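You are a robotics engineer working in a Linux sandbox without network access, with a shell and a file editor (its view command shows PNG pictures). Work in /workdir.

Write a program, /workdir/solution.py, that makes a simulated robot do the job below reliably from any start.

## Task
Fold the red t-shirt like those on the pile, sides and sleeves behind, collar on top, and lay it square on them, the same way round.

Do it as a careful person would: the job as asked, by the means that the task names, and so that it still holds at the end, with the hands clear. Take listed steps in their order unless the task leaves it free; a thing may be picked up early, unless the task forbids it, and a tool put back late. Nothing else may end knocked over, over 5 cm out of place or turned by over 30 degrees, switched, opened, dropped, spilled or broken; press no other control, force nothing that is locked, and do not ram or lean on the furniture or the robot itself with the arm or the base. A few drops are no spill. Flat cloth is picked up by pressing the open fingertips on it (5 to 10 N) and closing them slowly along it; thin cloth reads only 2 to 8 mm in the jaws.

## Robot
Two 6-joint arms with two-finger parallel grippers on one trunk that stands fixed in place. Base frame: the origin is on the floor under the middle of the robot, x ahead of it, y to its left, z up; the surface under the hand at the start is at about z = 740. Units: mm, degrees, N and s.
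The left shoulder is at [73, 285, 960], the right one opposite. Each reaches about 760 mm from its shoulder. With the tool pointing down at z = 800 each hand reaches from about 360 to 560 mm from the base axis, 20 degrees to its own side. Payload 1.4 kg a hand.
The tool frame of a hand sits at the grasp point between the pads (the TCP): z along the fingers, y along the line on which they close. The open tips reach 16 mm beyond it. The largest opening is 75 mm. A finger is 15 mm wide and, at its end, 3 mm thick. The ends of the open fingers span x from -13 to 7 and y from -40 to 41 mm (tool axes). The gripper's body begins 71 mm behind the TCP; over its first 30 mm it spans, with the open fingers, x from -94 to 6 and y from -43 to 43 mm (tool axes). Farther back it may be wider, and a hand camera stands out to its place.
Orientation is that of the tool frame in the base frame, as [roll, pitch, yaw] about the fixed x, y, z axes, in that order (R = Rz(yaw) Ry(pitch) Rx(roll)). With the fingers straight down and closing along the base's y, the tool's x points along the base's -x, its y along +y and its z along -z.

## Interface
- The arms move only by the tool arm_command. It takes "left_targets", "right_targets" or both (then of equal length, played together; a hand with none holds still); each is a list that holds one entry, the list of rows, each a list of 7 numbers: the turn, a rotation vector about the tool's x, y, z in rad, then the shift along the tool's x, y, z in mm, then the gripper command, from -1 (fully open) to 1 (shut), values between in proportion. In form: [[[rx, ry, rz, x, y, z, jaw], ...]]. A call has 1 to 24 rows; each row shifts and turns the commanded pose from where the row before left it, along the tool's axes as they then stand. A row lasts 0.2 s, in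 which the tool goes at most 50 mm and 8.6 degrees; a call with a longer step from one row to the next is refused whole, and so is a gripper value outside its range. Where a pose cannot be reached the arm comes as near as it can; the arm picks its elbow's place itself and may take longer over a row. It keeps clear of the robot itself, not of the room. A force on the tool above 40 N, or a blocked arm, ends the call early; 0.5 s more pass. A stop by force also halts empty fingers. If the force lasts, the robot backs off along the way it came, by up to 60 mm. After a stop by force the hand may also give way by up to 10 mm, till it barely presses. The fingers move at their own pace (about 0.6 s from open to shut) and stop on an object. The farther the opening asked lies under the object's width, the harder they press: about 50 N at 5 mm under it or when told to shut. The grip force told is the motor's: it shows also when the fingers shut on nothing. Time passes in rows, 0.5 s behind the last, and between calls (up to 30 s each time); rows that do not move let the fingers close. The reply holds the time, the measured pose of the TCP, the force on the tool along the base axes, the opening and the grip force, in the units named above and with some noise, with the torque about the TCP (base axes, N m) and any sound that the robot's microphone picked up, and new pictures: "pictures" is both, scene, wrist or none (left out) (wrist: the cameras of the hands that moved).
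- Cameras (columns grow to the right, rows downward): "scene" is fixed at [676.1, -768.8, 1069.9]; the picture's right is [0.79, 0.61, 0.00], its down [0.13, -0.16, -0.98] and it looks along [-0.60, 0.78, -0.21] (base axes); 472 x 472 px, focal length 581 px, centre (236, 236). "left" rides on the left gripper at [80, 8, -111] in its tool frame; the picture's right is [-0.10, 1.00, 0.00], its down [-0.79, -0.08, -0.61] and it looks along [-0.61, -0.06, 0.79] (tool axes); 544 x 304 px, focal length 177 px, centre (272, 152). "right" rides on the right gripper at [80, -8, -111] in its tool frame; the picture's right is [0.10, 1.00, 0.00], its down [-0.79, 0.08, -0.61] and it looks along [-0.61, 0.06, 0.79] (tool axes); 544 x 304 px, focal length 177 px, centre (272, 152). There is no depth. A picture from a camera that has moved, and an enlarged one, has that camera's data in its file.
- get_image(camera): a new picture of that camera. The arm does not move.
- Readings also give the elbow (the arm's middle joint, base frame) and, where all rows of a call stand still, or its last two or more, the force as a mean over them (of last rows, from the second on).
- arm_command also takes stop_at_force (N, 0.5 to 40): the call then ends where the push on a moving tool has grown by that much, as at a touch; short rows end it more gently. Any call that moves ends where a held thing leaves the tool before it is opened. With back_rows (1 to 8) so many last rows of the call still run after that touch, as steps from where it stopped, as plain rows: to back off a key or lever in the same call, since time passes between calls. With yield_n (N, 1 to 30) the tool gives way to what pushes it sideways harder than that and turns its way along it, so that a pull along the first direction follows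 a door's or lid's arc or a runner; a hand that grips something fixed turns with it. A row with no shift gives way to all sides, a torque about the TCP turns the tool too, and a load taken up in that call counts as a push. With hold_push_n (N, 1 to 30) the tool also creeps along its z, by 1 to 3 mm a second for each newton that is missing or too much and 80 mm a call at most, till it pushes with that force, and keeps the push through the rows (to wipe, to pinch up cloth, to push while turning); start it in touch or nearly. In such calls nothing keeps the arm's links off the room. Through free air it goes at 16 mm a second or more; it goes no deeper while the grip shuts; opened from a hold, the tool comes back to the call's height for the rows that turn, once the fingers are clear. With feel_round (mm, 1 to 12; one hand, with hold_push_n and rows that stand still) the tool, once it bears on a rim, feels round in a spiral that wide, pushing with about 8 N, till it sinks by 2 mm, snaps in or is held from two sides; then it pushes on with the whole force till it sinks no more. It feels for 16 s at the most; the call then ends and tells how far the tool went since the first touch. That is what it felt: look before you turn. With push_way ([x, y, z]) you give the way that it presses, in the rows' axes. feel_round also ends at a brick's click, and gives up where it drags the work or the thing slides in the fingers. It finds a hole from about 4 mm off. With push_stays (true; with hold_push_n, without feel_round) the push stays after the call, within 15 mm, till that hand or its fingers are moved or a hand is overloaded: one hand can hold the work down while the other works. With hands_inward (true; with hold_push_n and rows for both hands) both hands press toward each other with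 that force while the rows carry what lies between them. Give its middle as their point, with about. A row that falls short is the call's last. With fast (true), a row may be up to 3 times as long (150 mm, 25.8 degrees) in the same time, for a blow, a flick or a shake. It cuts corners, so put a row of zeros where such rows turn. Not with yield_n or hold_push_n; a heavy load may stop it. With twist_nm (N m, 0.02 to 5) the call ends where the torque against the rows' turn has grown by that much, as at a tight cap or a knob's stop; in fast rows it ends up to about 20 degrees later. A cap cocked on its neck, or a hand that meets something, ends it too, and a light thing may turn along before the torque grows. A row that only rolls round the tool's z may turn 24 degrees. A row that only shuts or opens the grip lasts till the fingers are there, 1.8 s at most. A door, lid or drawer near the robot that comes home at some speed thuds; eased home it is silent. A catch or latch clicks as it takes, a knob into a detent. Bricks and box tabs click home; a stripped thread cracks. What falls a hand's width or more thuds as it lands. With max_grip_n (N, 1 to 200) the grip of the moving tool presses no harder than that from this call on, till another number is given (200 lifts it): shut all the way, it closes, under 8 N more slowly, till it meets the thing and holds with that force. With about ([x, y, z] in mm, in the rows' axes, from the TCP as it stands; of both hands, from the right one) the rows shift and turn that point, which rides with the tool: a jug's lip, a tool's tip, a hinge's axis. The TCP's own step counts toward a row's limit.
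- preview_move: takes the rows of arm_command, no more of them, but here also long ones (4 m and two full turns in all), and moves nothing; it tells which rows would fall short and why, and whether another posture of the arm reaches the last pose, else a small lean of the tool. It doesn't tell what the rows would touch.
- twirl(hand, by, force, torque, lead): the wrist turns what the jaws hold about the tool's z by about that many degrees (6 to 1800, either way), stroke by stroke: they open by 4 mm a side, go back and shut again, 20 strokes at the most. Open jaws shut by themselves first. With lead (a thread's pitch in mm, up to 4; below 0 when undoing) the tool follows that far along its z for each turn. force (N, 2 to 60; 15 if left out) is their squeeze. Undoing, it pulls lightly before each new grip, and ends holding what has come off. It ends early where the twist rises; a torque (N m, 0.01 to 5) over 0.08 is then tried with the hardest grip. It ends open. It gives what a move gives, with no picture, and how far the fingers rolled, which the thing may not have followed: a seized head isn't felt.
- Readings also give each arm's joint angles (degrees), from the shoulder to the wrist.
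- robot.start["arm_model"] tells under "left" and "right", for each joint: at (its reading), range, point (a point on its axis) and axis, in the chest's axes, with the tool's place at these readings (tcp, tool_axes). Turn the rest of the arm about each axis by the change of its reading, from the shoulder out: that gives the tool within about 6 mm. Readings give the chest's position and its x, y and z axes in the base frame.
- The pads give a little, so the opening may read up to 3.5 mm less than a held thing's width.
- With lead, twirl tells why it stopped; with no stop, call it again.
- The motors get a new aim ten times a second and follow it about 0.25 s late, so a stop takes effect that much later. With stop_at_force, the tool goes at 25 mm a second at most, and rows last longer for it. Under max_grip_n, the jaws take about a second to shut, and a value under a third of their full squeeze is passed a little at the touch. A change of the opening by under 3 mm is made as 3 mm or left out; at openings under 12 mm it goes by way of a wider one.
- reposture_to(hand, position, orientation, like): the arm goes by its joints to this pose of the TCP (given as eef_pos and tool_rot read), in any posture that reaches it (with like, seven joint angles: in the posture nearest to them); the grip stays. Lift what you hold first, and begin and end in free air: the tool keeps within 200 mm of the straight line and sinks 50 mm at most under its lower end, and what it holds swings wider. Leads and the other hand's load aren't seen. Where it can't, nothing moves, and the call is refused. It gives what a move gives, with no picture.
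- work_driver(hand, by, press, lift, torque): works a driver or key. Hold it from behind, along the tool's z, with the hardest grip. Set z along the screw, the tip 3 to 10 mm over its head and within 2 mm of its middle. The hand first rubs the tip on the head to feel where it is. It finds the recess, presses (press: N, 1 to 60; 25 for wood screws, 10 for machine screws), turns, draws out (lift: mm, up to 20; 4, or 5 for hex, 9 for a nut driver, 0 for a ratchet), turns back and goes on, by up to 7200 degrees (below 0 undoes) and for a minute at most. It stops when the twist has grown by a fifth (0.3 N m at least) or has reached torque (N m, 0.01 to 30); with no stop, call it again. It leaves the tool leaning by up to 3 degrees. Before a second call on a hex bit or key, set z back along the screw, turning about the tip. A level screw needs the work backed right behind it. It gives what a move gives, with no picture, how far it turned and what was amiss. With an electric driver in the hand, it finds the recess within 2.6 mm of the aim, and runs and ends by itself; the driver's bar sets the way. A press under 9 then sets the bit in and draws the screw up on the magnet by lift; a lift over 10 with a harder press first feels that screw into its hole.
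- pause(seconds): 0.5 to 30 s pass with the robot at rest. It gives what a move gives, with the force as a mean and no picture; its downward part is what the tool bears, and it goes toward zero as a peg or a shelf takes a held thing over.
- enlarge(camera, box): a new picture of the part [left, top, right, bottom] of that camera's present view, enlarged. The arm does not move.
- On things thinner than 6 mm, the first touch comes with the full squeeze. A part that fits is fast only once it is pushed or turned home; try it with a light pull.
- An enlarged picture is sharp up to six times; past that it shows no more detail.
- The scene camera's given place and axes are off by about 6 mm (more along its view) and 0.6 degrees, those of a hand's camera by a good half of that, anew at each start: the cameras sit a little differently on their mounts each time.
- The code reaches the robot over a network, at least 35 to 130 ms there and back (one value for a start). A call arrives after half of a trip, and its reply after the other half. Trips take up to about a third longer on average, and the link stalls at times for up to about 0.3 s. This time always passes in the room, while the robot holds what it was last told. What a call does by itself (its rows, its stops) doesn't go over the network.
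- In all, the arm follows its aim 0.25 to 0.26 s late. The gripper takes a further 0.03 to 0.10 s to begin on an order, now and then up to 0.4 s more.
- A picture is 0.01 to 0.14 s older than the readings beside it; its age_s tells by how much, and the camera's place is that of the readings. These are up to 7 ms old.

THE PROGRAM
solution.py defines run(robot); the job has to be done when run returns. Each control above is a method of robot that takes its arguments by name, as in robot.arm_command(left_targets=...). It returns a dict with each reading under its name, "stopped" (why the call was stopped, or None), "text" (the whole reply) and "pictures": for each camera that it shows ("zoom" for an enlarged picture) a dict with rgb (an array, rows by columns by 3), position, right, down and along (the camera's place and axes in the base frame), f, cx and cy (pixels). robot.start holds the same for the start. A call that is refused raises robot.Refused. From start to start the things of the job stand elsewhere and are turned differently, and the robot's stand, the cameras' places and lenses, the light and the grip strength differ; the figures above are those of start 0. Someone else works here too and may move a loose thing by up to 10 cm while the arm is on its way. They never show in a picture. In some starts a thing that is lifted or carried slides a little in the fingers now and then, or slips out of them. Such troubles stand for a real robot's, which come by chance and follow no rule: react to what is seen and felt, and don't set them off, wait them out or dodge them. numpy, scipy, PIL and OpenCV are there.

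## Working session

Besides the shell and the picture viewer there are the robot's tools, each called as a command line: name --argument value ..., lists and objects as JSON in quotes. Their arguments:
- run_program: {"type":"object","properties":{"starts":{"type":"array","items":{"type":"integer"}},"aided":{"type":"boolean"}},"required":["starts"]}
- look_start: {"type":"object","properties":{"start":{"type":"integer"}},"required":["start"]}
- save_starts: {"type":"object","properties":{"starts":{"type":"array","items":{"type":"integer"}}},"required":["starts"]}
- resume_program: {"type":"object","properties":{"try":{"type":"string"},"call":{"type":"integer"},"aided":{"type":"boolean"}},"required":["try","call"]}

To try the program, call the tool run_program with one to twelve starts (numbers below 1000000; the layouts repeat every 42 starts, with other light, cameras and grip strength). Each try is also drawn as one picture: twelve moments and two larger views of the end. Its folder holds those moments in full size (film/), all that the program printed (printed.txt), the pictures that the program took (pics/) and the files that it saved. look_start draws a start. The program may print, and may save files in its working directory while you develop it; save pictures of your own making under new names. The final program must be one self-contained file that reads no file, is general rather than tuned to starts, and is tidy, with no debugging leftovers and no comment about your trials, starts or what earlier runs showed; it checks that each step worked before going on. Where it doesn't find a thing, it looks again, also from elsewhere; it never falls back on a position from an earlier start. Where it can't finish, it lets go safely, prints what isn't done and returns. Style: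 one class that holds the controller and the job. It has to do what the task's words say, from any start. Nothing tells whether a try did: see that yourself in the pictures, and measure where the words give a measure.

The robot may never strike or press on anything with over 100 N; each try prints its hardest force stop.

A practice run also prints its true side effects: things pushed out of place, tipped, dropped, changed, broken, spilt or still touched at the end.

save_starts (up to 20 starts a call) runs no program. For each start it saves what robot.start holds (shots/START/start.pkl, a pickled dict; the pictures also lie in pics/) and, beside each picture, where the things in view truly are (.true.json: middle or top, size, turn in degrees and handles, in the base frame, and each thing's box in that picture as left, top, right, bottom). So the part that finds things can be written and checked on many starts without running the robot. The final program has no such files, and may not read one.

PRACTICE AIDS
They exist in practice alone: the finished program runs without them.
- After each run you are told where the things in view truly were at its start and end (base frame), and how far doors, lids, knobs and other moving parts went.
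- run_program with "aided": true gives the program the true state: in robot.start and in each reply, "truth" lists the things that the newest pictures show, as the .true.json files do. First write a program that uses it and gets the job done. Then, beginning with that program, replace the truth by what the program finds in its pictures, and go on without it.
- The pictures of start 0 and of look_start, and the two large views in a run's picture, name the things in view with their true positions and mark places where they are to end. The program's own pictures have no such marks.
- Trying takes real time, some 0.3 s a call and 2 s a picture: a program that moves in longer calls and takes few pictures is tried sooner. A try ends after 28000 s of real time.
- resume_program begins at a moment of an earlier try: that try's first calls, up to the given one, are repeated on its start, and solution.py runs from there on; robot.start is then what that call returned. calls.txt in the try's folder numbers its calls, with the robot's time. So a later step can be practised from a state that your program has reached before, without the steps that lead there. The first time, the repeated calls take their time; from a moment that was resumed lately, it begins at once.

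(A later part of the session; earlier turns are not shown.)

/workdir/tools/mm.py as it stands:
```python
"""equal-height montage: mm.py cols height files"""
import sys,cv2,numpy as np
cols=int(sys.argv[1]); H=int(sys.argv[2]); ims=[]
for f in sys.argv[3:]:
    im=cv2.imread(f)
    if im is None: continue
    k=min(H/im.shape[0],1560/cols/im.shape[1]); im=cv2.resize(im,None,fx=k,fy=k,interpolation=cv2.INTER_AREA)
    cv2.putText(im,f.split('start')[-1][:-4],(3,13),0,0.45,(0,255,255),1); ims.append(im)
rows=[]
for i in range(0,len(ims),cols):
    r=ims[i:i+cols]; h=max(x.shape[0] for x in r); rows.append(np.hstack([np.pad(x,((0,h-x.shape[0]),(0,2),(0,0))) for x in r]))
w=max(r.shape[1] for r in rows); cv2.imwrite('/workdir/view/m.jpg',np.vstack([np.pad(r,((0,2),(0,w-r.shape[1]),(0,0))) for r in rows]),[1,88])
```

```bash
cd /workdir; sed -n 720,990p dev/core.py
```

```text
        way = [self.upright("right", base + r * heading(toward + a) + z * UP, lean)
               for r, a, z, lean in ((550, 8, 1200, 65), (500, 18, 1350, 90))]
        self.travel({"right": [(level(tip, 940), axes)] + way})
        return True

    def take_from_table(self, toward):
        """Pinch the corner of the shirt that lies farthest toward this heading and lift it."""
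        border = outlines(self.survey(self.place_for_shirt(262, 20, 268), (-30, 420), (-230, 230))[0], 0)[0] + CHART_ORIGIN
        corner = border[np.argmax(border @ heading(toward)[:2])]
        inward = unit(level(border[np.linalg.norm(border - corner, axis=1) < 50].mean(0) - corner, 0))
        tip = level(corner, TABLE + 6) + 26 * inward
        self.pinch_firmly({"right": self.squarely("right", tip, bearing("right", tip))}, inward, 40.0)
        self.travel({"right": [self.upright("right", level(tip, 1000), 30), self.upright("right", vec(480, -330, 1320), 85)]})
        self.watch_post()

    def watch_post(self, height=1053.0, lean=55.0):
        """Turn the left camera to where the hanging shirt ends."""
        toward = bearing("left", HANG)
        self.jaw["left"] = 56.0
        self.swing({"left": self.solve("left", level(HANG, height) - 175 * heading(toward), tool(toward, lean))})

    def sight_low_tip(self, bearing_of=None):
        """The left camera's place and its ray to the low tip of the hanging shirt, once that is at rest."""
        last = np.zeros(3)
        for _ in range(7):
            view = self.snap("left")
            ray = lowest_ray(view, bearing_of)
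            if ray is None:
                raise Setback("no shirt hangs from the right hand")
            if np.linalg.norm(ray - last) < 0.015:
                break
            last = ray
            self.call("pause", seconds=0.5)
        return view.eye, unit(ray)

    def catch_low_tip(self):
        """Let the shirt hang from the right hand and take its lowest corner with the left."""
        self.swing({"right": self.solve("right", HANG, tool(15, 90))}, gently=True)
        for _ in range(3):
            above = self.sight_low_tip()
            self.watch_post(1020.0, 85.0)
            tip = crossing(*zip(above, self.sight_low_tip(above[1])))
            if np.linalg.norm(tip - level(HANG, 980)) < 170:
                axes = tool(bearing("left", tip), 90)
                self.travel({"left": [(tip + ahead * axes[:, 2] + up * UP, axes) for ahead, up in ((-95, -10), (-30, -20))]})
                self.travel({"left": [(tip + 22 * axes[:, 2] + 13 * UP, axes)]})
                self.jaws({"left": 0.0})
                if self.holds("left"):
                    return
            self.watch_post()
        raise Setback("the left hand does not catch the hanging shirt")

    def place_for_shirt(self, x, angle, margin):
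        """Where the neck is to lie, so that the left sleeve is clear of the pile."""
        edge = min(spot(self.pile, u, -PILE_HALF[1], 0)[1] for u in (-PILE_HALF[0], 0))
        return Place(vec(x, edge - margin, TABLE), angle)

    def spread(self):
        """Draw the shirt out on the table by the two corners held; gives where its neck should then lie."""
        neck = self.place_for_shirt(297, 36, 275)
        neck.middle[1] = min(neck.middle[1], -392)
        span = np.linalg.norm(self.pose("left")[0] - self.pose("right")[0]) + 18
        angle, roll = neck.angle - 48, {"left": 70, "right": -60}
        end = spot(neck, 414, 106, 0) - span / 2 * heading(angle + 90)
        run = (end[0] - 208) / heading(angle)[0]

        def station(share, z, lean):
            return end - (1 - share) * run * heading(angle), angle, z, lean

        def go(*stations, **pace):
            self.travel({hand: [self.upright(hand, spot(Place(middle, a), 0, side * span / 2, TABLE + z + 4 * side),
                                             lean, roll[hand]) for middle, a, z, lean in stations]
                         for hand, side in SIDE.items()}, **pace)
            self.check_hold(*SIDE)

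        go((vec(420, -290, 0), 0, 460, 75))
        go(station(0, 325, 30), gently=True)
        go(station(0.07, 265, 30), station(0.55, 135, 20), station(0.88, 48, 5), station(1, 22, 0), step=36)
        self.jaws({"left": 40.0, "right": 44.0})
        ways = {}
        for hand in SIDE:
            tip, axes = self.pose(hand)
            back = -35 * axes[:, 2] + 8 * UP if hand == "left" else 14 * heading(neck.angle - 70) + 10 * UP
            ways[hand] = [(tip + back, axes), (tip + 1.5 * back + 70 * UP, axes)]
        self.travel(ways, 25)
        return Place(spot(neck, 8, 30, TABLE), neck.angle - 3)

    # ---- Folding ----

    def survey(self, near, along, across):
        """The patch that the shirt covers and whether its print shows, seen with the left hand out of the way."""
        self.jaw = {hand: 0.0 for hand in SIDE}
        self.swing({"left": self.solve("left", vec(380, 70, 1000), tool(-70, 25))})
        for points in (region(near, along, across, TABLE), area(vec(430, -420, 0), 220, 280, TABLE)):
            patch, face_up = shirt_patch(self.look("right", points), self.pile)
            if patch is not None:
                return patch, face_up
        raise Setback("the shirt is not to be seen on the table")

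    def take_top(self, neck, across, near, far):
        """Pinch the cloth between near and far behind the neck with both hands, so far to either side."""
        tips = {hand: spot(neck, (near + far) / 2, side * across, TABLE + 10 + 2 * side) for hand, side in SIDE.items()}
        spots = {"left": self.squarely("left", tips["left"], bearing("left", tips["left"]), 36),
                 "right": self.squarely("right", tips["right"], neck.angle - 65, -20)}
        self.pinch_firmly(spots, heading(neck.angle), far - near)
        self.grips = {hand: (SIDE[hand] * across, turn(UP, -neck.angle) @ axes) for hand, (_, axes) in spots.items()}

    def carry(self, *stations, **pace):
        """Take the held top edge through stations: a place, how far along it, a height and a stretch."""
        self.travel({hand: [(spot(place, u, v + SIDE[hand] * stretch, z), turn(UP, place.angle) @ axes)
                            for place, u, z, stretch in stations] for hand, (v, axes) in self.grips.items()}, **pace)
        self.check_hold(*SIDE)

    def shake_out(self, neck, goal):
        """Lift the shirt by its shoulders and lay it flat, face down, with the neck at the goal."""
        self.take_top(neck, 132.0, 37.0, 83.0)
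        self.carry((neck, 105, TABLE + 130, 0), (goal, 200, TABLE + 400, 3), step=36)
        self.carry((goal, 425, TABLE + 372, 4), gently=True)
        self.carry((goal, 415, TABLE + 322, 4), (goal, 218, TABLE + 172, 4), (goal, 85, TABLE + 46, 4),
                   (goal, 60, TABLE + 20, 4), step=33)
        self.let_go({hand: -30 * heading(goal.angle) for hand in SIDE}, 36.0, 6)

    def flatten(self, neck):
        """Shake the roughly spread shirt out till it lies flat; gives its neck and where to pinch the sleeves."""
        patch, face_up = self.survey(neck, (-30, 220), (-220, 220))
        neck, misfit = fit_edge(patch, top_edge(110, 238), neck)
        if misfit > 1.1:
            raise Setback("the shoulders do not show")
        if face_up:
            raise FaceUp("the shirt lies face up")
        goal = self.place_for_shirt(256, 20, 268)
        for _ in range(3):
            self.shake_out(neck, goal)
            patch, _ = self.survey(goal, (-30, 420), (-230, 230))
            neck, misfit = fit_edge(patch, body_outline(), goal)
            sleeves = {side: sleeve_spot(patch, neck, side) for side in (-1, 1)}
            if misfit < 1.8 and all(sleeves.values()) and fit_edge(patch, top_edge(66, 66), neck, 15, 6)[1] < 0.7:
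                return neck, sleeves
            if misfit > 2.8:
                break
        raise Setback("the shirt does not lie flat")

    def turn_over(self, goal, axes, rise):
        """Take the cloth in the right hand along an arch, so high, to the goal."""
        tip, first = self.pose("right")
        spin = Rotation.from_matrix(first.T @ axes).as_rotvec()
        self.travel({"right": [(tip + (goal - tip) * (1 - np.cos(np.pi * t)) / 2 + rise * np.sin(np.pi * t) * UP,
                                first @ Rotation.from_rotvec(t * spin).as_matrix()) for t in np.linspace(0, 1, 7)[1:]]}, 33)
        self.check_hold("right")

    def fold_side(self, neck, side, u, v):
        """Turn a side over onto the back by its sleeve, pinched at u, v, and smooth the sleeve out."""
        inward, axes = -side * heading(neck.angle + 90), tool(neck.angle, 0)
        self.pinch_firmly({"right": self.squarely("right", spot(neck, u, side * v, TABLE + 6), neck.angle)}, inward)
        root = v - 23
        goal = spot(neck, u + SLEEVE_SHIFT, side * (2 * STRIP_HALF - root + 18), TABLE + 23 + 3 * side)
        self.turn_over(goal, axes, 0.7 * (root - STRIP_HALF))
        short = np.clip(2 * (self.fold_edge(neck, side) - STRIP_HALF), 0, 60)
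        self.travel({"right": [(goal + short * inward, axes)]}, 25)
        self.let_go({"right": SLEEVE_STROKE * inward}, 32.0, 2)

    def fold_edge(self, neck, side):
        """How far from the middle line the fold lies that the right hand is making."""
        rgb, seen = chart(self.snap("right"), TABLE + 8)
        v = np.arange(50.0, 200)
        bare = sample(seen & ~is_red(rgb), neck, np.arange(60.0, 111, 5)[:, None], side * v) > 0.5
        bare = np.minimum(bare[:, :-6], bare[:, 6:])
        return np.median(v[bare.argmax(1)])

    def fold_hem(self, neck, side, half):
        inward = -side * heading(neck.angle + 90)
        self.pinch_firmly({"right": self.squarely("right", spot(neck, 345, side * 124, TABLE + 6), neck.angle)}, inward)
        self.turn_over(spot(neck, 345, side * (2 * half - 101), TABLE + 18), self.pose("right")[1], 22)
        self.let_go({"right": 40 * inward}, 30.0, 0)

    def find_strip(self, near, length):
        """Place of the folded strip's neck, midway between its sides."""
        patch, _ = self.survey(near, (-30, length), (-130, 150))
        neck, misfit = fit_edge(patch, top_edge(66, 66), near)
        right, left = side_edges(patch, neck, np.arange(40, 181, 20))
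        if misfit > 1.2 or not 145 < np.median(right + left) < 225 or max(right + left) > 250:
            raise Setback("the sides are not folded in properly")
        return Place(spot(neck, 0, (left - right)[:3].mean() / 2, TABLE), neck.angle)

    def draw_near(self, neck):
        """Drag the collar end of the strip well into the left arm's reach; gives its new place."""
        tip = spot(neck, 40, 62, TABLE + 8)
        toward = level(foot("left") - tip, 0)
        distance = np.linalg.norm(toward) - 600
        if distance < 20:
            return neck
        shift, twist = distance * unit(toward), -distance / 5
        self.pinch_firmly({"right": self.squarely("right", tip, neck.angle - 90)}, heading(neck.angle))
        self.travel({"right": [(level(tip + shift, TABLE + 14), turn(UP, twist) @ self.pose("right")[1])]}, 20)
        self.let_go({"right": -20 * heading(neck.angle + twist)}, 40.0)
        return self.find_strip(Place(neck.middle + shift, neck.angle + twist), 220)

    def lay_on_pile(self, neck):
        """Hang the strip over the pile, lay its lower half toward the robot and its upper half back over that."""
        pile, top = self.pile, self.pile.middle[2]
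        drop, end = LENGTH + 7 - GRIP_TO, PILE_HALF[0] - 7 - GRIP_TO
        self.take_top(neck, GRIP_ACROSS, GRIP_FROM, GRIP_TO)
        self.carry((neck, 85, TABLE + 130, 0), (neck._replace(angle=neck.angle - 6), 100, TABLE + drop + 86, 0), step=36)
        self.carry((pile, -28, top + drop + 48, 0), gently=True)
        self.carry((pile, -38, top + drop - 8, 0), (pile, -138, top + drop - 148, 0), step=30)
        self.carry((pile, -42, top + drop - 228, 0), (pile, end, top + 32, 3), step=30)
        self.let_go({hand: (GRIP_TO + 8) * heading(pile.angle) for hand in SIDE}, 30.0, 0)

    def inspect(self):
        """Look whether the shirt lies square on the pile."""
        self.rest("right")
        view = self.look("left", area(self.pile.middle, 160, 150, PILE_TOP + 10))
        self.rest("left")
        return view

    # ---- The job ----

    def make_strip(self, basket):
        """Get the shirt out, flat and folded to a strip, beginning anew from a corner if a step fails."""
        toward, in_basket = -70, True
        for _ in range(6):
            try:
                in_basket = in_basket and self.take_from_basket(basket)
                if not in_basket:
                    self.take_from_table(toward)
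                    toward = 45
                self.catch_low_tip()
                in_basket = False
                neck, sleeves = self.flatten(self.spread())
                for side, (u, v) in sleeves.items():
                    if HEM:
                        self.fold_hem(neck, side, STRIP_HALF - 6)
                    self.fold_side(neck, side, u, v)
                return self.draw_near(self.find_strip(neck, 420))
            except Setback as setback:
                print(f"Beginning anew: {setback}.")
                toward = 120 if isinstance(setback, FaceUp) else toward
                self.set_down()
        raise Setback("the shirt would not fold")

    def work(self):
        """Do the job; where that cannot be, let go safely and say what is not done."""
        undone = ["the shirt is not folded on the pile"]
        try:
            self.pile = self.find_pile(self.calibrate() + vec(50, 0, 0))
            self.rest("left")
            home = self.find_basket(BASKET_ZONE)
            undone.append("the basket is not back in its place")
            basket = self.move_basket(home, ASIDE)
            neck = self.make_strip(basket)
            self.rest("right")
            self.pile = self.find_pile(self.pile.middle)
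            self.lay_on_pile(neck)
            undone.pop(0)
            self.inspect()
            self.move_basket(self.find_basket(basket), home)
            self.rest("right")
        except (Setback, self.robot.Refused) as trouble:
            print(f"Not done: {' and '.join(undone)} ({trouble}).")
            with suppress(Setback, self.robot.Refused):
                self.set_down()


def run(robot):
    ShirtFolder(robot).work()
```

```bash
cd /workdir; python3 - <<'E'
import re
def funcs(p):
    s=open(p).read(); out={}
    for m in re.finditer(r'^( *)def (\w+)\(.*?(?=^\s*def |^class |\Z)',s,re.S|re.M): out.setdefault(m.group(2),m.group(0))
    return out
a=funcs('dev/core16.py')
for k in ('solve','take_from_basket','watch_post','catch_low_tip','spread','take_top','carry','shake_out','let_go','pinch','flatten'):
    print(a.get(k,'-- no '+k))
E
cat dev/exp16.py
```

```text
    def solve(self, hand, tip, axes):
        """Joint readings that put the fingertips there, leaning the tool as far as the reach asks."""
        tip, hinge = tip - drift(hand, self.error[hand]), heading(bearing(hand, tip) - 90)
        for lean in sorted(range(-60, 91), key=abs):
            leant = turn(hinge, lean) @ axes
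            for _ in range(4):
                q = inverse(hand, tip - FINGER * leant[:, 2], leant) - self.error[hand][:6]
                if abs(q[5]) < HIGH[5] - 4:
                    break
                leant = leant @ turn(UP, SIDE[hand] * (q[5] - np.sign(q[5]) * (HIGH[5] - 6)))
            if slack(q) >= 3:
                return q
        raise Setback(f"the {hand} hand cannot reach {tip.round()}")

-- no take_from_basket
    def watch_post(self, height=1053.0, lean=55.0):
        toward = bearing("left", HANG)
        self.jaw["left"] = 56.0
        self.swing({"left": self.solve("left", level(HANG, height) - 175 * heading(toward), tool(toward, lean))})

    def catch_low_tip(self):
        """Take the low tip of the hanging shirt with the left hand; tells whether it holds it."""
        self.watch_post()
        above = self.sight_low_tip()
        self.watch_post(1020.0, 85.0)
        tip = crossing(*zip(above, self.sight_low_tip(above[1])))[0]
        tip = self.check_point(tip, 0)
        axes = tool(bearing("left", tip), 90)
        self.travel({"left": [(tip + ahead * axes[:, 2] + up * UP, axes) for ahead, up in ((-95, -10), (-30, -20))]})
        self.travel({"left": [(tip + 22 * axes[:, 2] + 13 * UP, axes)]})
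        self.jaws({"left": 0.0})
        return self.holds("left")

    def spread(self, neck, rolls):
        """Stretch the shirt between the hands and draw it out on the table, away from the robot."""
        span = np.linalg.norm(self.pose("left")[0] - self.pose("right")[0]) + 18
        angle = neck.angle - 48
        end = spot(neck, 414, 106, 0) - span / 2 * heading(angle + 90)
        run = (end[0] - 208) / heading(angle)[0]

    def take_top(self, neck, across, opening=46.0, inset=4.0):
        """Pinch the top edge with both hands, so far to the left and right of the neck."""
        along = max(np.interp(abs(v), *TOP_EDGE) for v in across.values()) + opening / 2 + inset
        tips = {hand: spot(neck, along, v, TABLE + 8 + 4 * (hand == "left")) for hand, v in across.items()}
        spots = {"left": self.squarely("left", tips["left"], bearing("left", tips["left"]), 30),
                 "right": self.squarely("right", tips["right"], neck.angle - 65, -10)}
        self.pinch_firmly(spots, heading(neck.angle), opening)
        self.grips = {hand: (across[hand], turn(UP, -neck.angle) @ axes) for hand, (_, axes) in spots.items()}
        return along

        def carry(stations, **pace):
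            self.travel({hand: [self.upright(hand, level(middle, TABLE + z + 4 * SIDE[hand]) + SIDE[hand] * span / 2 * heading(a + 90),
                                             lean, rolls[hand]) for middle, a, z, lean in stations]
                         for hand in SIDE}, **pace)

    def shake_out(self, neck, goal):
        """Lift the shirt by its shoulders and lay it flat, face down, with the neck at the goal."""
        held = self.take_top(neck, {"left": 132.0, "right": -132.0})
        drop = LENGTH - held - 20
        self.carry([(neck, held + 45, TABLE + 130, 0), (goal, 200, TABLE + drop + 70, 3)], step=36)
        self.carry([(goal, 425, TABLE + drop + 42, 4)], gently=True)
        self.note("hangs")
        self.carry([(goal, 415, TABLE + drop - 8, 4), (goal, 218, TABLE + 0.52 * drop, 4),
                    (goal, held + 25, TABLE + 46, 4), (goal, held, TABLE + 20, 4)], step=33)
        self.let_go({hand: -20 * heading(goal.angle) for hand in SIDE}, 36.0, 10)

    def let_go(self, shifts, opening=32.0, rise=6.0):
        """Open the jaws, draw them off the cloth by these shifts and lift them."""
        self.jaws({hand: opening for hand in shifts})
        poses = {hand: self.pose(hand) for hand in shifts}
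        self.travel({hand: [(tip + shifts[hand] + rise * UP, axes), (tip + 1.2 * shifts[hand] + 70 * UP, axes)]
                     for hand, (tip, axes) in poses.items()}, 25)

    # ---- From the basket to the table ----

    def pinch(self, spots, opening=46.0, push=6.5, hover=60.0):
        """Press the open fingertips on cloth at these poses and shut them; tells whether all hold some."""
        self.jaw.update({hand: opening for hand in spots})
        self.swing({hand: self.solve(hand, tip + hover * UP, axes) for hand, (tip, axes) in spots.items()})
        near = {hand: (tip + 12 * UP, axes) for hand, (tip, axes) in spots.items()}
        self.travel({hand: [pose] for hand, pose in near.items()})
        self.settle(near)
        ways = {hand: self.shut_on(hand, push) for hand in spots}
        self.travel({hand: [(self.pose(hand)[0] - 22 * way + 12 * UP, self.pose(hand)[1])] for hand, way in ways.items()})
        return all(map(self.holds, spots))

-- no flatten
import sys; sys.path.insert(0,'/workdir/dev')
from lab import *
#      roll hem HW  drag op loose stroke
PLAN={120:(-100,0,86,0,46,0,55),121:(-100,0,86,1,46,14,55),122:(-100,1,86,0,36,0,55),123:(-100,0,82,1,36,14,30),
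      124:(-60,0,90,0,46,14,55),125:(-60,1,90,1,46,0,55),127:(-60,0,82,0,46,0,30),128:(-60,0,86,1,36,0,55),
      129:(0,0,86,0,36,14,55),130:(0,1,86,1,46,14,30),131:(-100,1,90,0,46,14,70),132:(-100,0,86,1,46,0,70)}
class Exp(Lab):
    def see(s,tag,N,edge,U,V):
        s.tag=tag; patch=s.survey(N,U,V)
        if s.dry: return N,patch
        M,m=fit_edge(patch,edge,N); s.say('open',s.things['shirt']['lies_open'],'neck',s.local(N,M.middle)[:2],'%.1f misfit %.2f'%(M.angle,m),s.local(M,s.corners()),patch.sum())
        s.say('edges',*[e.astype(int) for e in side_edges(patch,M,[30,60,100,140,180,240,300,360])]); return M,patch
    def fold_edge(s,N,side):
        e=95. if s.dry else super().fold_edge(N,side); s.say('edge',e,s.local(N,s.pose('right')[0])); return e
    def job(s):
        roll,hem,HW,drag,op,loose,stroke=PLAN[s.no]; s.say(PLAN[s.no])
        mark=s.calibrate(); s.align(mark)
        s.tag='pile'; s.pile=pile=s.find_pile(mark+vec(50,0,0)); P=s.things['pile']; s.say(pile.middle,s.local(pile,P['centre']+s.off),'%.1f'%(pile.angle-P['yaw']-90)); s.rest('left')
        s.tag='basket'; home=s.find_basket(Place(vec(420,-310,RIM),0))
        s.slide_basket(home,ASIDE)
        s.tag='aside'; basket=s.find_basket(ASIDE)
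        s.tag='heap'; s.watch_post()
        for i in range(2):
            if s.hang_from_basket(basket): break
            s.let_go({'right':vec(0,0,40)})
        s.hold_up(); s.tag='hang'
        for i in range(3):
            if s.catch_low_tip(): break
        else: return
        s.say('caught',((s.corners()[0]-s.pose('left')[0])@s.pose('left')[1]).round(),'span %.0f'%np.linalg.norm(s.pose('left')[0]-s.pose('right')[0]))
        s.tag='lay'; N=s.place_for_shirt(297,36,275); s.N=N=Place(vec(297,min(N.middle[1],-392),TABLE),36); s.spread(N,{'left':70,'right':roll}); s.note('laid'); s.put_down(N)
        N,patch=s.see('first',N,top_edge(110,238),(-30,220),(-220,250))
        s.tag='shake'; s.N=M=s.place_for_shirt(262,20,268); s.shake_out(N,M)
        N,patch=s.see('flat',M,np.r_[top_edge(125,125),side_seams()],(-30,420),(-230,230)); s.N=N
        for side in (-1,1):
            if hem: s.tag='hem'; s.fold_hem(N,side,HW-8)
            s.tag='sleeve'; s.fold_sleeve(N,patch,side,HW)
        M,patch=s.see('strip',N,top_edge(66,66),(-30,420),(-130,150)); N=Place(M.middle,N.angle)
        far=np.linalg.norm((spot(N,30,72,0)-foot('left'))[:2])
        if drag or far>668:
            s.tag='drag'; d=(far-595)*unit(level(foot('left')-spot(N,30,72,0),0)); s.draw_near(N,d)
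            N,patch=s.see('dragged',Place(N.middle+d,N.angle-np.linalg.norm(d)/4),top_edge(66,66),(-30,220),(-130,150))
        w=np.clip(np.median(side_edges(patch,N,[30,40,50]),1),72,104); N=Place(spot(N,0,(w[1]-w[0])/2,TABLE),N.angle); v=w.mean()-15; s.say('w',w)
        s.tag='lift'; held=s.take_top(N,{'left':v,'right':-v},op); s.lay_on_pile(N,held,op,loose,stroke)
        s.tag='end'; s.rest('right'); s.look('left',area(pile.middle,160,150,790)); s.scene(area(pile.middle,150,150,790)); s.note('end'); T=s.things['shirt']; s.say('box',s.local(pile,np.array(T['corners'])+s.off),T['top_z'],T['lies_open'],s.local(pile,s.things['pile']['centre']+s.off)); s.rest('left')
        s.tag='back'; s.slide_basket(s.find_basket(ASIDE),home); s.rest('right')
run=quiet(Exp)
```

```bash
cd /workdir; for d in runs/017_*; do echo "== $d"; grep -E "hover|hang |first|flat|shake" $d/log.txt | head -12 | cut -c1-200; done
```

```text
== runs/017_start133
86 basket hover ([-1, 2, 0], np.float64(0.7))
140 hang caught [ 25.   3. -14.] span 399
157 first neck [1, 6] 31.8 misfit 0.24 [[425, 116, 11], [126, 103, 24], [112, -197, 13], [105, 244, 7], [5, 4, 2]]
171 shake pinch l [59, 131, 24] slide [ 3.  2. -8.] r 554 t 8.8 2.8 58.9
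180 shake pinch r [60, -132, 20] slide [  2.   3. -14.] r 371 t 9.2 6.0 7.2
201 flat neck [32, -5] 14.1 misfit 2.00 [[395, 164, 2], [363, -116, 2], [80, -209, 9], [77, 238, 5], [13, -2, 2]]
211 shake pinch l [60, 131, 25] slide [-0.  2. -7.] r 586 t 5.0 3.0 59.2
215 shake pinch r [60, -132, 20] slide [  2.   1. -14.] r 366 t 4.1 3.5 54.4
236 flat neck [34, 3] 19.8 misfit 2.30 [[347, 164, 4], [331, -133, 2], [57, -212, 10], [78, 213, 6], [40, -12, 2]]
247 shake pinch l [57, 132, 24] slide [ 3.  0. -7.] r 569 t 5.4 2.5 58.9
251 shake pinch r [59, -132, 20] slide [  0.   0. -14.] r 367 t 4.6 3.5 58.8
272 flat neck [47, -22] 23.0 misfit 3.06 [[300, 162, 2], [265, -143, 1], [63, -182, 8], [78, 238, 15], [117, 10, 2]]
== runs/017_start134
85 basket hover ([1, -2, 0], np.float64(-0.6))
146 hang caught [  18. -122.  -44.] span 401
163 first neck [-53, -14] 25.1 misfit 1.80 [[113, 260, 16], [-25, 14, 5], [179, -162, 3], [439, 192, 1], [210, 74, 2]]
213 hang caught [ 23.   4. -11.] span 431
231 first neck [-19, -20] 30.0 misfit 0.46 [[438, 147, 5], [150, 101, 17], [108, -224, 1], [102, 247, 3], [5, 2, 2]]
243 shake pinch l [58, 132, 27] slide [  0.   4. -15.] r 599 t 8.4 3.1 59.8
247 shake pinch r [60, -131, 20] slide [  1.  -1. -11.] r 389 t 4.2 2.8 60.1
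269 flat neck [30, -22] 19.4 misfit 1.70 [[406, 157, 4], [384, -155, 2], [105, -192, 1], [88, 228, 1], [20, 7, 2]]
269 flat sleeves [[99.0, 176.0], [92.0, 194.0]]
386 basket hover None
== runs/017_start135
85 basket hover ([0, 2, 0], np.float64(-0.5))
133 hang caught [  21. -123.  -26.] span 405
150 first neck [-27, 71] 9.3 misfit 1.91 [[54, 189, 14], [-17, -73, 4], [231, -202, 5], [379, 216, 1], [194, 39, 2]]
201 hang caught [ 22.   2. -23.] span 445
218 first neck [-28, -22] 24.8 misfit 0.36 [[392, 178, 5], [147, 97, 16], [132, -195, 1], [102, 246, 8], [0, 3, 2]]
229 shake pinch l [60, 131, 25] slide [ -2.   2. -13.] r 598 t 6.2 3.0 58.6
234 shake pinch r [60, -132, 21] slide [  1.   1. -12.] r 379 t 4.4 3.4 37.8
254 flat neck [8, -1] 17.7 misfit 0.57 [[418, 153, 2], [403, -159, 4], [129, -207, 1], [106, 226, 6], [-1, -2, 2]]
254 flat sleeves [[124.0, 194.0], [108.0, 194.0]]
370 basket hover None
== runs/017_start136
86 basket hover ([-2, 1, 0], np.float64(-0.4))
140 hang caught [ 24.   4. -15.] span 398
161 first neck [0, 12] 31.3 misfit 0.34 [[424, 120, 5], [119, 103, 14], [122, -208, 8], [107, 240, 3], [2, 3, 2]]
171 shake pinch l [59, 133, 24] slide [  2.   1. -12.] r 547 t 5.0 3.1 54.1
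175 shake pinch r [60, -131, 20] slide [  3.   1. -14.] r 364 t 4.5 3.4 57.1
196 flat neck [7, -6] 19.0 misfit 0.67 [[422, 153, 2], [409, -150, 7], [107, -204, 4], [90, 242, 1], [0, 3, 2]]
196 flat sleeves [[117.0, 194.0], [116.0, 194.0]]
317 basket hover None
== runs/017_start137
80 basket hover None
128 hang caught [20.  1. -6.] span 401
145 first neck [-9, -1] 35.0 misfit 0.42 [[418, 115, 4], [146, 105, 21], [120, -205, 4], [105, 239, 7], [3, 3, 2]]
155 shake pinch l [57, 131, 25] slide [  2.   2. -13.] r 589 t 5.3 2.9 46.8
159 shake pinch r [58, -132, 21] slide [  2.   2. -12.] r 383 t 4.5 3.2 59.7
180 flat neck [8, -4] 15.9 misfit 1.36 [[421, 163, 2], [411, -151, 11], [102, -218, 2], [92, 239, 3], [3, 7, 5]]
180 flat sleeves [[113.0, 194.0], [95.0, 194.0]]
305 basket hover None
== runs/017_start138
82 basket hover ([1, 0, 0], np.float64(-0.1))
139 hang caught [23.  0. -2.] span 397
157 first neck [0, -1] 36.0 misfit 0.33 [[429, 93, 6], [144, 108, 15], [107, -204, 13], [106, 243, 5], [3, 4, 2]]
166 shake pinch l [60, 131, 25] slide [ -2.   2. -13.] r 559 t 4.8 3.4 43.3
171 shake pinch r [61, -132, 21] slide [  3.   0. -16.] r 378 t 4.3 3.6 41.5
191 flat neck [49, 33] 11.2 misfit 2.15 [[362, 168, 2], [378, -131, 2], [83, -245, 4], [54, 191, 6], [-4, -31, 2]]
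202 shake pinch l [60, 132, 23] slide [ -1.  -0. -13.] r 529 t 4.9 3.1 53.7
206 shake pinch r [61, -132, 19] slide [  2.  -1. -15.] r 337 t 4.2 2.9 54.0
230 flat neck [-69, 104] 8.7 misfit 6.30 [[420, 364, 2], [411, 41, 12], [142, 49, 2], [269, 360, 244], [279, 209, 69]]
Beginning anew: the shirt does not lie flat.
284 hang caught [-83.  73.  36.] span 367
338 hang caught [-99.  19.  42.] span 287
== runs/017_start139
81 basket hover None
133 hang caught [ 25.   4. -26.] span 394
150 first neck [13, 16] 30.7 misfit 0.27 [[426, 106, 13], [127, 103, 19], [119, -203, 4], [99, 237, 3], [5, -1, 2]]
158 shake pinch l [58, 131, 25] slide [ -0.   2. -12.] r 542 t 4.4 2.8 56.3
162 shake pinch r [60, -133, 21] slide [  3.   3. -12.] r 369 t 4.2 4.0 48.3
183 flat neck [30, 13] 15.8 misfit 1.93 [[390, 151, 2], [400, -143, 5], [84, -234, 1], [83, 211, 1], [14, -21, 2]]
194 shake pinch l [60, 131, 23] slide [  1.  -0. -11.] r 552 t 5.3 3.2 48.1
198 shake pinch r [60, -130, 20] slide [ -0.  -1. -10.] r 346 t 4.2 3.2 55.2
218 flat neck [48, -45] 25.7 misfit 2.44 [[351, 167, 4], [334, -153, 11], [55, -179, 2], [34, 254, 7], [71, 13, 2]]
231 shake pinch l [60, 132, 24] slide [ 1.  1. -9.] r 598 t 5.8 2.8 39.4
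239 shake pinch r [60, -131, 19] slide [13. -0. -8.] r 408 t 8.3 4.6 55.9
254 flat neck [73, -10] 17.1 misfit 2.89 [[294, 173, 2], [310, -145, 12], [97, -178, 1], [74, 184, 1], [68, -1, 2]]
== runs/017_start140
84 basket hover ([-2, -1, 0], np.float64(-0.0))
132 hang caught [19. 45.  3.] span 395
149 first neck [90, 72] -23.5 misfit 2.95 [[106, 251, 2], [-28, 17, 3], [240, -128, 4], [125, 290, 1], [61, 41, 11]]
201 hang caught [16. 16. 89.] span 443
218 first neck [-57, 58] 0.7 misfit 1.86 [[57, 234, 4], [-12, -74, 6], [252, -182, 3], [375, 253, 16], [226, 47, 6]]
266 hang caught [-120.  107.   78.] span 463
282 first neck [-36, -42] 31.8 misfit 0.56 [[209, 96, 10], [397, 153, 11], [107, 235, 5], [103, -236, 5], [2, -1, 2]]
329 hang caught [27.  4. -6.] span 429
346 first neck [-10, -7] 30.4 misfit 0.27 [[420, 154, 2], [190, 75, 9], [101, -192, 11], [104, 242, 6], [4, 3, 2]]
356 shake pinch l [59, 131, 26] slide [ -0.   1. -12.] r 587 t 4.7 2.9 42.3
359 shake pinch r [59, -132, 22] slide [  2.   1. -12.] r 382 t 3.4 2.9 47.1
380 flat neck [27, -13] 19.4 misfit 1.49 [[405, 156, 3], [364, -148, 6], [85, -184, 9], [88, 241, 1], [27, 6, 2]]
== runs/017_start141
84 basket hover ([3, -1, 0], np.float64(0.1))
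138 hang caught [22. -0. -3.] span 400
158 first neck [-8, -1] 34.4 misfit 0.39 [[417, 120, 7], [148, 106, 19], [122, -204, 4], [107, 237, 6], [5, 0, 2]]
171 shake pinch l [60, 132, 23] slide [ 8. -4. -6.] r 568 t 8.2 2.9 51.7
176 shake pinch r [59, -133, 22] slide [  2.   1. -13.] r 376 t 4.4 2.9 52.5
197 flat neck [10, -4] 16.8 misfit 0.94 [[424, 170, 2], [420, -148, 10], [110, -214, 3], [92, 238, 6], [1, 3, 2]]
197 flat sleeves [[117.0, 194.0], [116.0, 194.0]]
336 basket hover None
== runs/017_start142
85 basket hover ([-1, 1, 0], np.float64(-0.7))
136 hang caught [19.  3. -8.] span 403
154 first neck [-10, -10] 36.3 misfit 0.35 [[433, 113, 10], [150, 105, 21], [115, -203, 7], [104, 240, 7], [3, 1, 2]]
164 shake pinch l [58, 131, 26] slide [  1.  -1. -14.] r 605 t 5.1 3.0 60.4
172 shake pinch r [61, -131, 21] slide [  5.   3. -13.] r 395 t 8.4 6.7 7.4
197 flat neck [45, 30] 10.5 misfit 2.09 [[372, 173, 2], [406, -143, 11], [139, -195, 23], [50, 197, 6], [0, -34, 2]]
211 shake pinch l [60, 130, 26] slide [ -1.  -3. -15.] r 600 t 5.9 3.3 59.8
214 shake pinch r [61, -132, 20] slide [  1.  -0. -12.] r 369 t 3.6 2.6 47.7
238 flat neck [-48, 120] 6.4 misfit 6.29 [[403, 406, 2], [423, 84, 11], [140, 87, 1], [242, 429, 234], [220, 281, 67]]
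Beginning anew: the shirt does not lie flat.
296 hang caught [-72.  92.  56.] span 357
314 first neck [-7, -36] 2.2 misfit 1.87 [[4, 208, 2], [104, -19, 2], [-6, -46, 10], [285, 342, 10], [70, 198, 7]]
== runs/017_start143
82 basket hover ([-2, 0, 0], np.float64(-0.7))
139 hang caught [26. 29. 12.] span 384
165 first neck [86, -37] -129.8 misfit 3.30 [[-360, -39, 8], [-240, 1, 21], [15, 155, 4], [-320, -100, 17], [-74, -73, 9]]
208 hang caught [ 22. 105.  -9.] span 433
228 first neck [-19, 40] 8.2 misfit 1.41 [[88, 210, 25], [-45, -26, 4], [188, -210, 9], [330, 203, 11], [174, 19, 6]]
279 hang caught [-144.  -54.   83.] span 451
299 first neck [-23, 4] 23.6 misfit 1.23 [[157, 81, 2], [414, 138, 11], [96, 231, 10], [152, -196, 10], [1, -6, 2]]
361 hang caught [-200.  -60. -166.] span 465
382 first neck [-21, 39] 3.3 misfit 1.73 [[109, 15, 11], [217, -210, 22], [-46, -27, 9], [340, 248, 5], [94, 190, 2]]
432 hang caught [-130.   42.  -37.] span 460
452 first neck [-21, 25] 7.6 misfit 1.51 [[-37, -31, 2], [86, 239, 18], [328, 219, 9], [192, -209, 8], [298, -18, 2]]
509 hang caught [33. 22. 24.] span 457
== runs/017_start144
84 basket hover ([-3, 1, 0], np.float64(-0.0))
135 hang caught [28.  3. -3.] span 394
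152 first neck [8, 13] 32.1 misfit 0.36 [[425, 107, 2], [151, 102, 16], [110, -201, 1], [106, 240, 2], [3, 3, 2]]
161 shake pinch l [61, 133, 27] slide [ -3.   5. -14.] r 543 t 5.3 2.8 53.2
170 shake pinch r [59, -133, 21] slide [  2.   3. -16.] r 370 t 8.8 3.5 53.3
191 flat neck [44, 17] 13.1 misfit 2.14 [[376, 159, 2], [382, -161, 2], [89, -229, 1], [35, 220, 7], [6, -25, 2]]
203 shake pinch l [60, 132, 25] slide [ -3.   3. -12.] r 547 t 5.4 3.1 53.3
208 shake pinch r [60, -133, 20] slide [  0.  -1. -13.] r 349 t 4.6 2.8 53.3
229 flat neck [49, -45] 26.3 misfit 2.55 [[342, 162, 2], [320, -158, 9], [67, -173, 4], [49, 257, 1], [84, 7, 2]]
240 shake pinch l [60, 130, 25] slide [-1.  1. -9.] r 593 t 5.4 4.5 52.7
244 shake pinch r [59, -132, 20] slide [ -1.  -1. -13.] r 407 t 4.1 4.5 42.8
270 flat neck [39, -11] 22.8 misfit 3.08 [[307, 153, 2], [256, -167, 8], [32, -170, 10], [88, 199, 4], [104, 43, 2]]
```

```bash
cd /workdir; cat > tools/flap.py <<'E'
import sys,re,glob,numpy as np
def rows(d):
    for l in open(d+'/trace.txt'):
        a=l.split(); m=re.search(r'L (\[.*?\]) (\[.*?\]) (\S+) (\S+) R (\[.*?\]) (\[.*?\]) (\S+) (\S+) \| (\[\[.*?\]\]) (\[.*?\])',l)
        if m: yield int(a[0]),a[2],float(a[3]),np.array(eval(m[1])),np.array(eval(m[5])),float(m[3]),float(m[7]),np.array(eval(m[9])),np.array(eval(m[10]))
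if __name__=='__main__':
  tag=sys.argv[1]
  for d in sorted(sum((glob.glob(f'runs/{b}_*') for b in sys.argv[2:]),[])):
    out=[];seen=0
    for n,t,T,L,R,ol,orr,C,N in rows(d):
        if t==tag:
            seen=1
            if ol<45 and orr<45 and np.linalg.norm(L-R)<300:
                v=(L-R)*[1,1,0]; v=v/np.linalg.norm(v); u=np.array([v[1],-v[0],0]); m=(L+R)/2
                out.append('z%3d %3d:%4d,%4d'%(m[2]-740,np.linalg.norm(L-R),(N-m)@u,(N-m)[2]))
        elif seen: break
    print(d[5:8],d[-3:],' | '.join(out[-9:]))
E
python3 tools/flap.py shake 016 017
```

```text
016 120 
016 121 z  8 265: -60,  -4 | z 21 268: -58, -13 | z395 266: -27, -47 | z362 269: -24, -47
016 122 
016 123 
016 124 z  9 258: -70,  -7 | z 21 261: -65, -19 | z396 258: -21, -72 | z365 269: -18, -53 | z 20 269:  -1, -17 | z 19 271:  -2, -15 | z 87 278:  17, -83
016 125 z  8 259: -58,  -1 | z 17 266: -51,  -7 | z394 262: -34, -43 | z375 269: -28, -48 | z 18 269: -49, -14 | z 18 270: -60, -16 | z 84 270: -36, -82
016 127 z  8 258: -58,  -6 | z 19 262: -52, -16 | z395 260: -22, -56 | z373 270: -30, -47 | z 22 267: -42, -20 | z 21 269: -59, -19 | z 85 269: -34, -83
016 128 z  9 261: -52,   0 | z 22 262: -51, -14 | z396 264: -34, -45 | z376 267: -34, -43 | z 21 270: -38, -18 | z 21 269: -52, -18 | z 87 272: -28, -84
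016 129 z 13 253: -58, -10 | z 12 255: -57,  -8 | z 33 246: -59, -26 | z394 260: -43, -41 | z370 268: -46,  -4 | z 19 271: -52, -14 | z 19 278: -63, -17 | z 85 283: -40, -83
016 130 z  7 266: -62,  -4 | z 16 269: -59,  -9 | z393 263: -34, -53 | z375 269: -35, -46 | z 20 264: -56, -17 | z 19 266: -65, -17 | z 86 263: -40, -84
016 131 z  9 262: -62,  -6 | z 22 264: -57, -16 | z394 265: -33, -48 | z375 268: -28, -52 | z 23 263: -48, -21 | z 21 267: -64, -19 | z 86 267: -39, -84
016 132 
017 133 z 11 260: -60,  -9 | z 15 265: -54, -12 | z392 262: -23, -53 | z379 270: -31, -46 | z 17 266: -27, -15 | z 17 267: -28, -15 | z 82 266:   8, -80
017 134 z 10 264: -61,  -7 | z 19 267: -58, -16 | z389 259: -32, -53 | z378 266: -32, -47 | z 22 265: -22, -20 | z 20 270: -21, -18 | z 85 267:  14, -83
017 135 z 10 264: -63,  -7 | z 19 265: -62, -16 | z390 260: -30, -54 | z376 268: -23, -51 | z 19 269: -52, -17 | z 19 269: -62, -17 | z 83 271: -31, -81
017 136 z  9 263: -61,  -5 | z 17 266: -58, -11 | z396 264: -33, -49 | z379 269: -35, -48 | z 18 267: -55, -16 | z 17 269: -64, -15 | z 84 270: -30, -82
017 137 z 10 261: -58,  -4 | z 18 263: -58, -13 | z394 258: -33, -52 | z379 269: -33, -45 | z 21 268: -48, -18 | z 19 269: -56, -14 | z 84 269: -23, -79
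017 138 z  8 267: -65,  -6 | z 17 267: -63, -14 | z394 264: -23, -55 | z380 271: -25, -52 | z 16 262: -33, -14 | z 16 264: -33, -14 | z 83 267:   1, -81
017 139 z 10 265: -60,  -7 | z 19 269: -56, -11 | z399 263: -20, -58 | z377 270: -11, -57 | z 17 268: -27, -15 | z 16 270: -27, -14 | z 83 274:   4, -81
017 140 z 12 265: -60,  -8 | z 21 265: -59, -17 | z393 263: -22, -58 | z379 271: -17, -52 | z 19 266: -14, -17 | z 18 267: -15, -16 | z 83 271:  18, -81
017 141 z 12 260: -55,  -5 | z 21 263: -55, -12 | z393 262: -32, -56 | z379 271: -21, -55 | z 18 265: -52, -16 | z 19 266: -57, -17 | z 84 268: -22, -82
017 142 z 10 266: -59,  -7 | z 19 261: -59, -15 | z393 262: -30, -48 | z378 268: -24, -47 | z 20 268: -27, -18 | z 18 269: -28, -16 | z 83 269:   3, -81
017 143 z 20 269: 104, -14 | z 90 269: 104, -84 | z 10 264:  82,  -4 | z 18 269:  81, -12 | z388 262:  18,-253 | z375 268:  13,-259 | z 20 273: 279, -18 | z 20 274: 279, -18 | z 49 277: 314, -47
017 144 z  9 267: -63,  -1 | z 14 272: -60,  -4 | z397 263: -31, -56 | z378 269: -27, -52 | z 17 269: -27, -16 | z 17 269: -27, -15 | z 83 266:   7, -81
```

```bash
cd /workdir; cat > tools/hang.py <<'E'
import sys,glob; sys.path.insert(0,'tools')
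from flap import *
for d in sorted(sum((glob.glob(f'runs/{b}_*') for b in sys.argv[1:]),[])):
    R_=list(rows(d)); H=[]; 
    for r in R_:
        if r[1]=='hang': H.append(r)
        elif H: break
    if not H: continue
    heap=[r for r in R_ if r[1]=='heap' and r[0]<H[0][0]]
    k=[r for r in H if r[5]>50]
    r=k[-3] if len(k)>3 else k[-1]
    pin=[h for h in heap if h[6]<12 and h[4][2]<800]
    print(d[5:8],d[-3:],'R',r[4],r[6],'rel',(r[7]-r[4]).astype(int).tolist(),'neck',(r[8]-r[4]).astype(int).tolist(), 'd2 %.0f'%np.linalg.norm(r[7][2]-r[4]))
E
python3 tools/hang.py 015 016 017; python3 tools/mm.py 4 300 $(for s in 134 135 140 143 133 136 137 138; do ls runs/017_start$s/*_hang.png | head -1; done) 
```

```text
015 108 R [ 461 -197 1373] 2.7 rel [[13, 70, -413], [-40, 82, -255], [-9, 4, 6], [32, -7, -408]] neck [-35, -39, -188] d2 12
015 109 R [ 464 -196 1370] 3.1 rel [[26, 97, -404], [-88, 3, -245], [-9, 0, 0], [-8, -1, -404]] neck [-45, -55, -176] d2 9
015 111 R [ 460 -198 1370] 3.1 rel [[1, 69, -418], [-61, 68, -257], [-2, 8, 1], [34, 10, -411]] neck [4, -41, -193] d2 8
015 112 R [ 464 -197 1372] 2.9 rel [[38, 75, -411], [-23, 91, -253], [-5, -1, -1], [28, -24, -406]] neck [-43, -7, -190] d2 5
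015 113 R [ 465 -196 1371] 3.0 rel [[-42, 54, -413], [-80, 23, -253], [4, 3, 1], [34, 29, -406]] neck [28, -33, -191] d2 5
015 114 R [ 465 -197 1373] 3.0 rel [[65, -57, -403], [-4, 69, -244], [-11, -1, 1], [15, 32, -397]] neck [-42, 67, -173] d2 11
015 115 R [ 463 -198 1371] 3.0 rel [[-29, 66, -406], [-58, 22, -251], [-4, 3, 2], [56, -37, -399]] neck [-32, 5, -187] d2 5
015 116 R [ 463 -196 1375] 2.7 rel [[-48, 41, -412], [-62, -9, -254], [-5, -1, 1], [65, -12, -403]] neck [-33, -12, -189] d2 5
015 117 R [ 464 -195 1369] 2.9 rel [[-55, 19, -410], [-47, -37, -253], [-2, -2, 8], [44, -16, -405]] neck [-47, -19, -189] d2 8
015 118 R [ 465 -196 1370] 3.0 rel [[-51, -13, -411], [-10, -40, -254], [-5, -1, 0], [67, 19, -401]] neck [-27, -30, -184] d2 5
015 119 R [ 465 -194 1377] 2.6 rel [[-38, 69, -405], [-65, 24, -247], [-4, 6, 1], [54, -36, -398]] neck [-34, 7, -185] d2 7
016 120 R [ 461 -197 1373] 2.6 rel [[-62, 16, -418], [-43, -33, -262], [-1, 5, 0], [65, 48, -408]] neck [-8, -23, -195] d2 5
016 121 R [ 462 -197 1368] 2.7 rel [[-52, 7, -420], [-29, -49, -263], [-1, -4, 0], [64, 19, -409]] neck [-21, -39, -191] d2 4
016 123 R [ 465 -196 1372] 3.0 rel [[-60, 21, -421], [-55, -34, -264], [-6, 0, 4], [56, 21, -410]] neck [-43, -34, -192] d2 7
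016 124 R [ 465 -197 1375] 2.9 rel [[-2, 70, -421], [-59, 64, -261], [3, 9, 0], [44, 12, -415]] neck [4, -39, -197] d2 9
016 125 R [ 461 -194 1374] 2.9 rel [[-45, 53, -406], [-63, 8, -250], [-5, 0, -1], [60, -39, -398]] neck [-36, -4, -186] d2 5
016 127 R [ 461 -196 1371] 2.5 rel [[-33, 58, -416], [-67, 14, -258], [-4, 4, 7], [70, 3, -406]] neck [-25, -20, -194] d2 9
016 128 R [ 461 -198 1373] 2.7 rel [[3, 78, -415], [-40, 81, -255], [-3, 3, 5], [42, -7, -409]] neck [-24, -33, -193] d2 7
016 129 R [ 465 -201 1374] 2.6 rel [[-17, 76, -417], [-68, 67, -257], [-5, 7, 3], [21, 10, -411]] neck [14, -37, -197] d2 9
016 130 R [ 463 -198 1369] 2.7 rel [[21, 77, -404], [-43, 55, -249], [-5, -2, 3], [30, -60, -399]] neck [-30, 12, -187] d2 6
016 131 R [ 462 -195 1372] 2.5 rel [[-58, 40, -416], [-57, -22, -259], [-4, -2, 6], [58, -6, -407]] neck [-47, -14, -188] d2 7
016 132 R [ 459 -197 1374] 2.8 rel [[-55, 41, -414], [-74, -1, -256], [-4, 0, 2], [57, -18, -409]] neck [-45, -3, -193] d2 4
017 133 R [ 466 -197 1375] 2.8 rel [[-63, 11, -421], [-53, -35, -264], [-3, 2, 4], [51, 24, -410]] neck [-37, -28, -193] d2 5
017 134 R [ 464 -195 1370] 2.8 rel [[-62, -23, -411], [-16, -55, -253], [-5, -4, -3], [39, 54, -403]] neck [-17, -44, -188] d2 7
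017 135 R [ 464 -197 1371] 2.7 rel [[-42, -31, -417], [-2, -49, -260], [-5, 0, 3], [41, 55, -406]] neck [-6, -37, -189] d2 6
017 136 R [ 459 -195 1371] 2.6 rel [[-65, 12, -416], [-57, -34, -257], [-8, -1, 5], [67, 7, -408]] neck [-34, -25, -193] d2 9
017 137 R [ 465 -198 1374] 2.6 rel [[25, 77, -413], [-21, 89, -254], [-4, 4, 4], [34, -25, -407]] neck [-47, -3, -189] d2 7
017 138 R [ 466 -197 1371] 2.9 rel [[21, 59, -413], [-31, 78, -257], [-3, -1, 4], [18, -5, -409]] neck [-16, -43, -189] d2 5
017 139 R [ 460 -197 1365] 2.8 rel [[-45, 25, -416], [-50, -27, -257], [2, -5, 3], [78, 3, -407]] neck [-24, -23, -192] d2 6
017 140 R [ 464 -195 1374] 2.9 rel [[50, 38, -414], [40, 85, -250], [-9, -2, 7], [-2, -20, -408]] neck [-56, -28, -186] d2 12
017 141 R [ 462 -196 1370] 2.9 rel [[14, 73, -416], [-35, 91, -255], [-4, 4, 5], [26, -1, -410]] neck [-14, -41, -193] d2 8
017 142 R [ 463 -196 1372] 3.0 rel [[12, 78, -414], [-39, 82, -256], [2, 1, 3], [45, 2, -409]] neck [-22, -36, -189] d2 4
017 143 R [ 460 -197 1375] 2.7 rel [[64, 42, -410], [30, 86, -250], [-3, -1, 1], [20, -29, -404]] neck [-40, -9, -187] d2 3
017 144 R [ 464 -201 1372] 2.8 rel [[25, 68, -413], [-32, 88, -251], [-3, 0, 5], [12, -17, -407]] neck [-19, -46, -190] d2 6
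```

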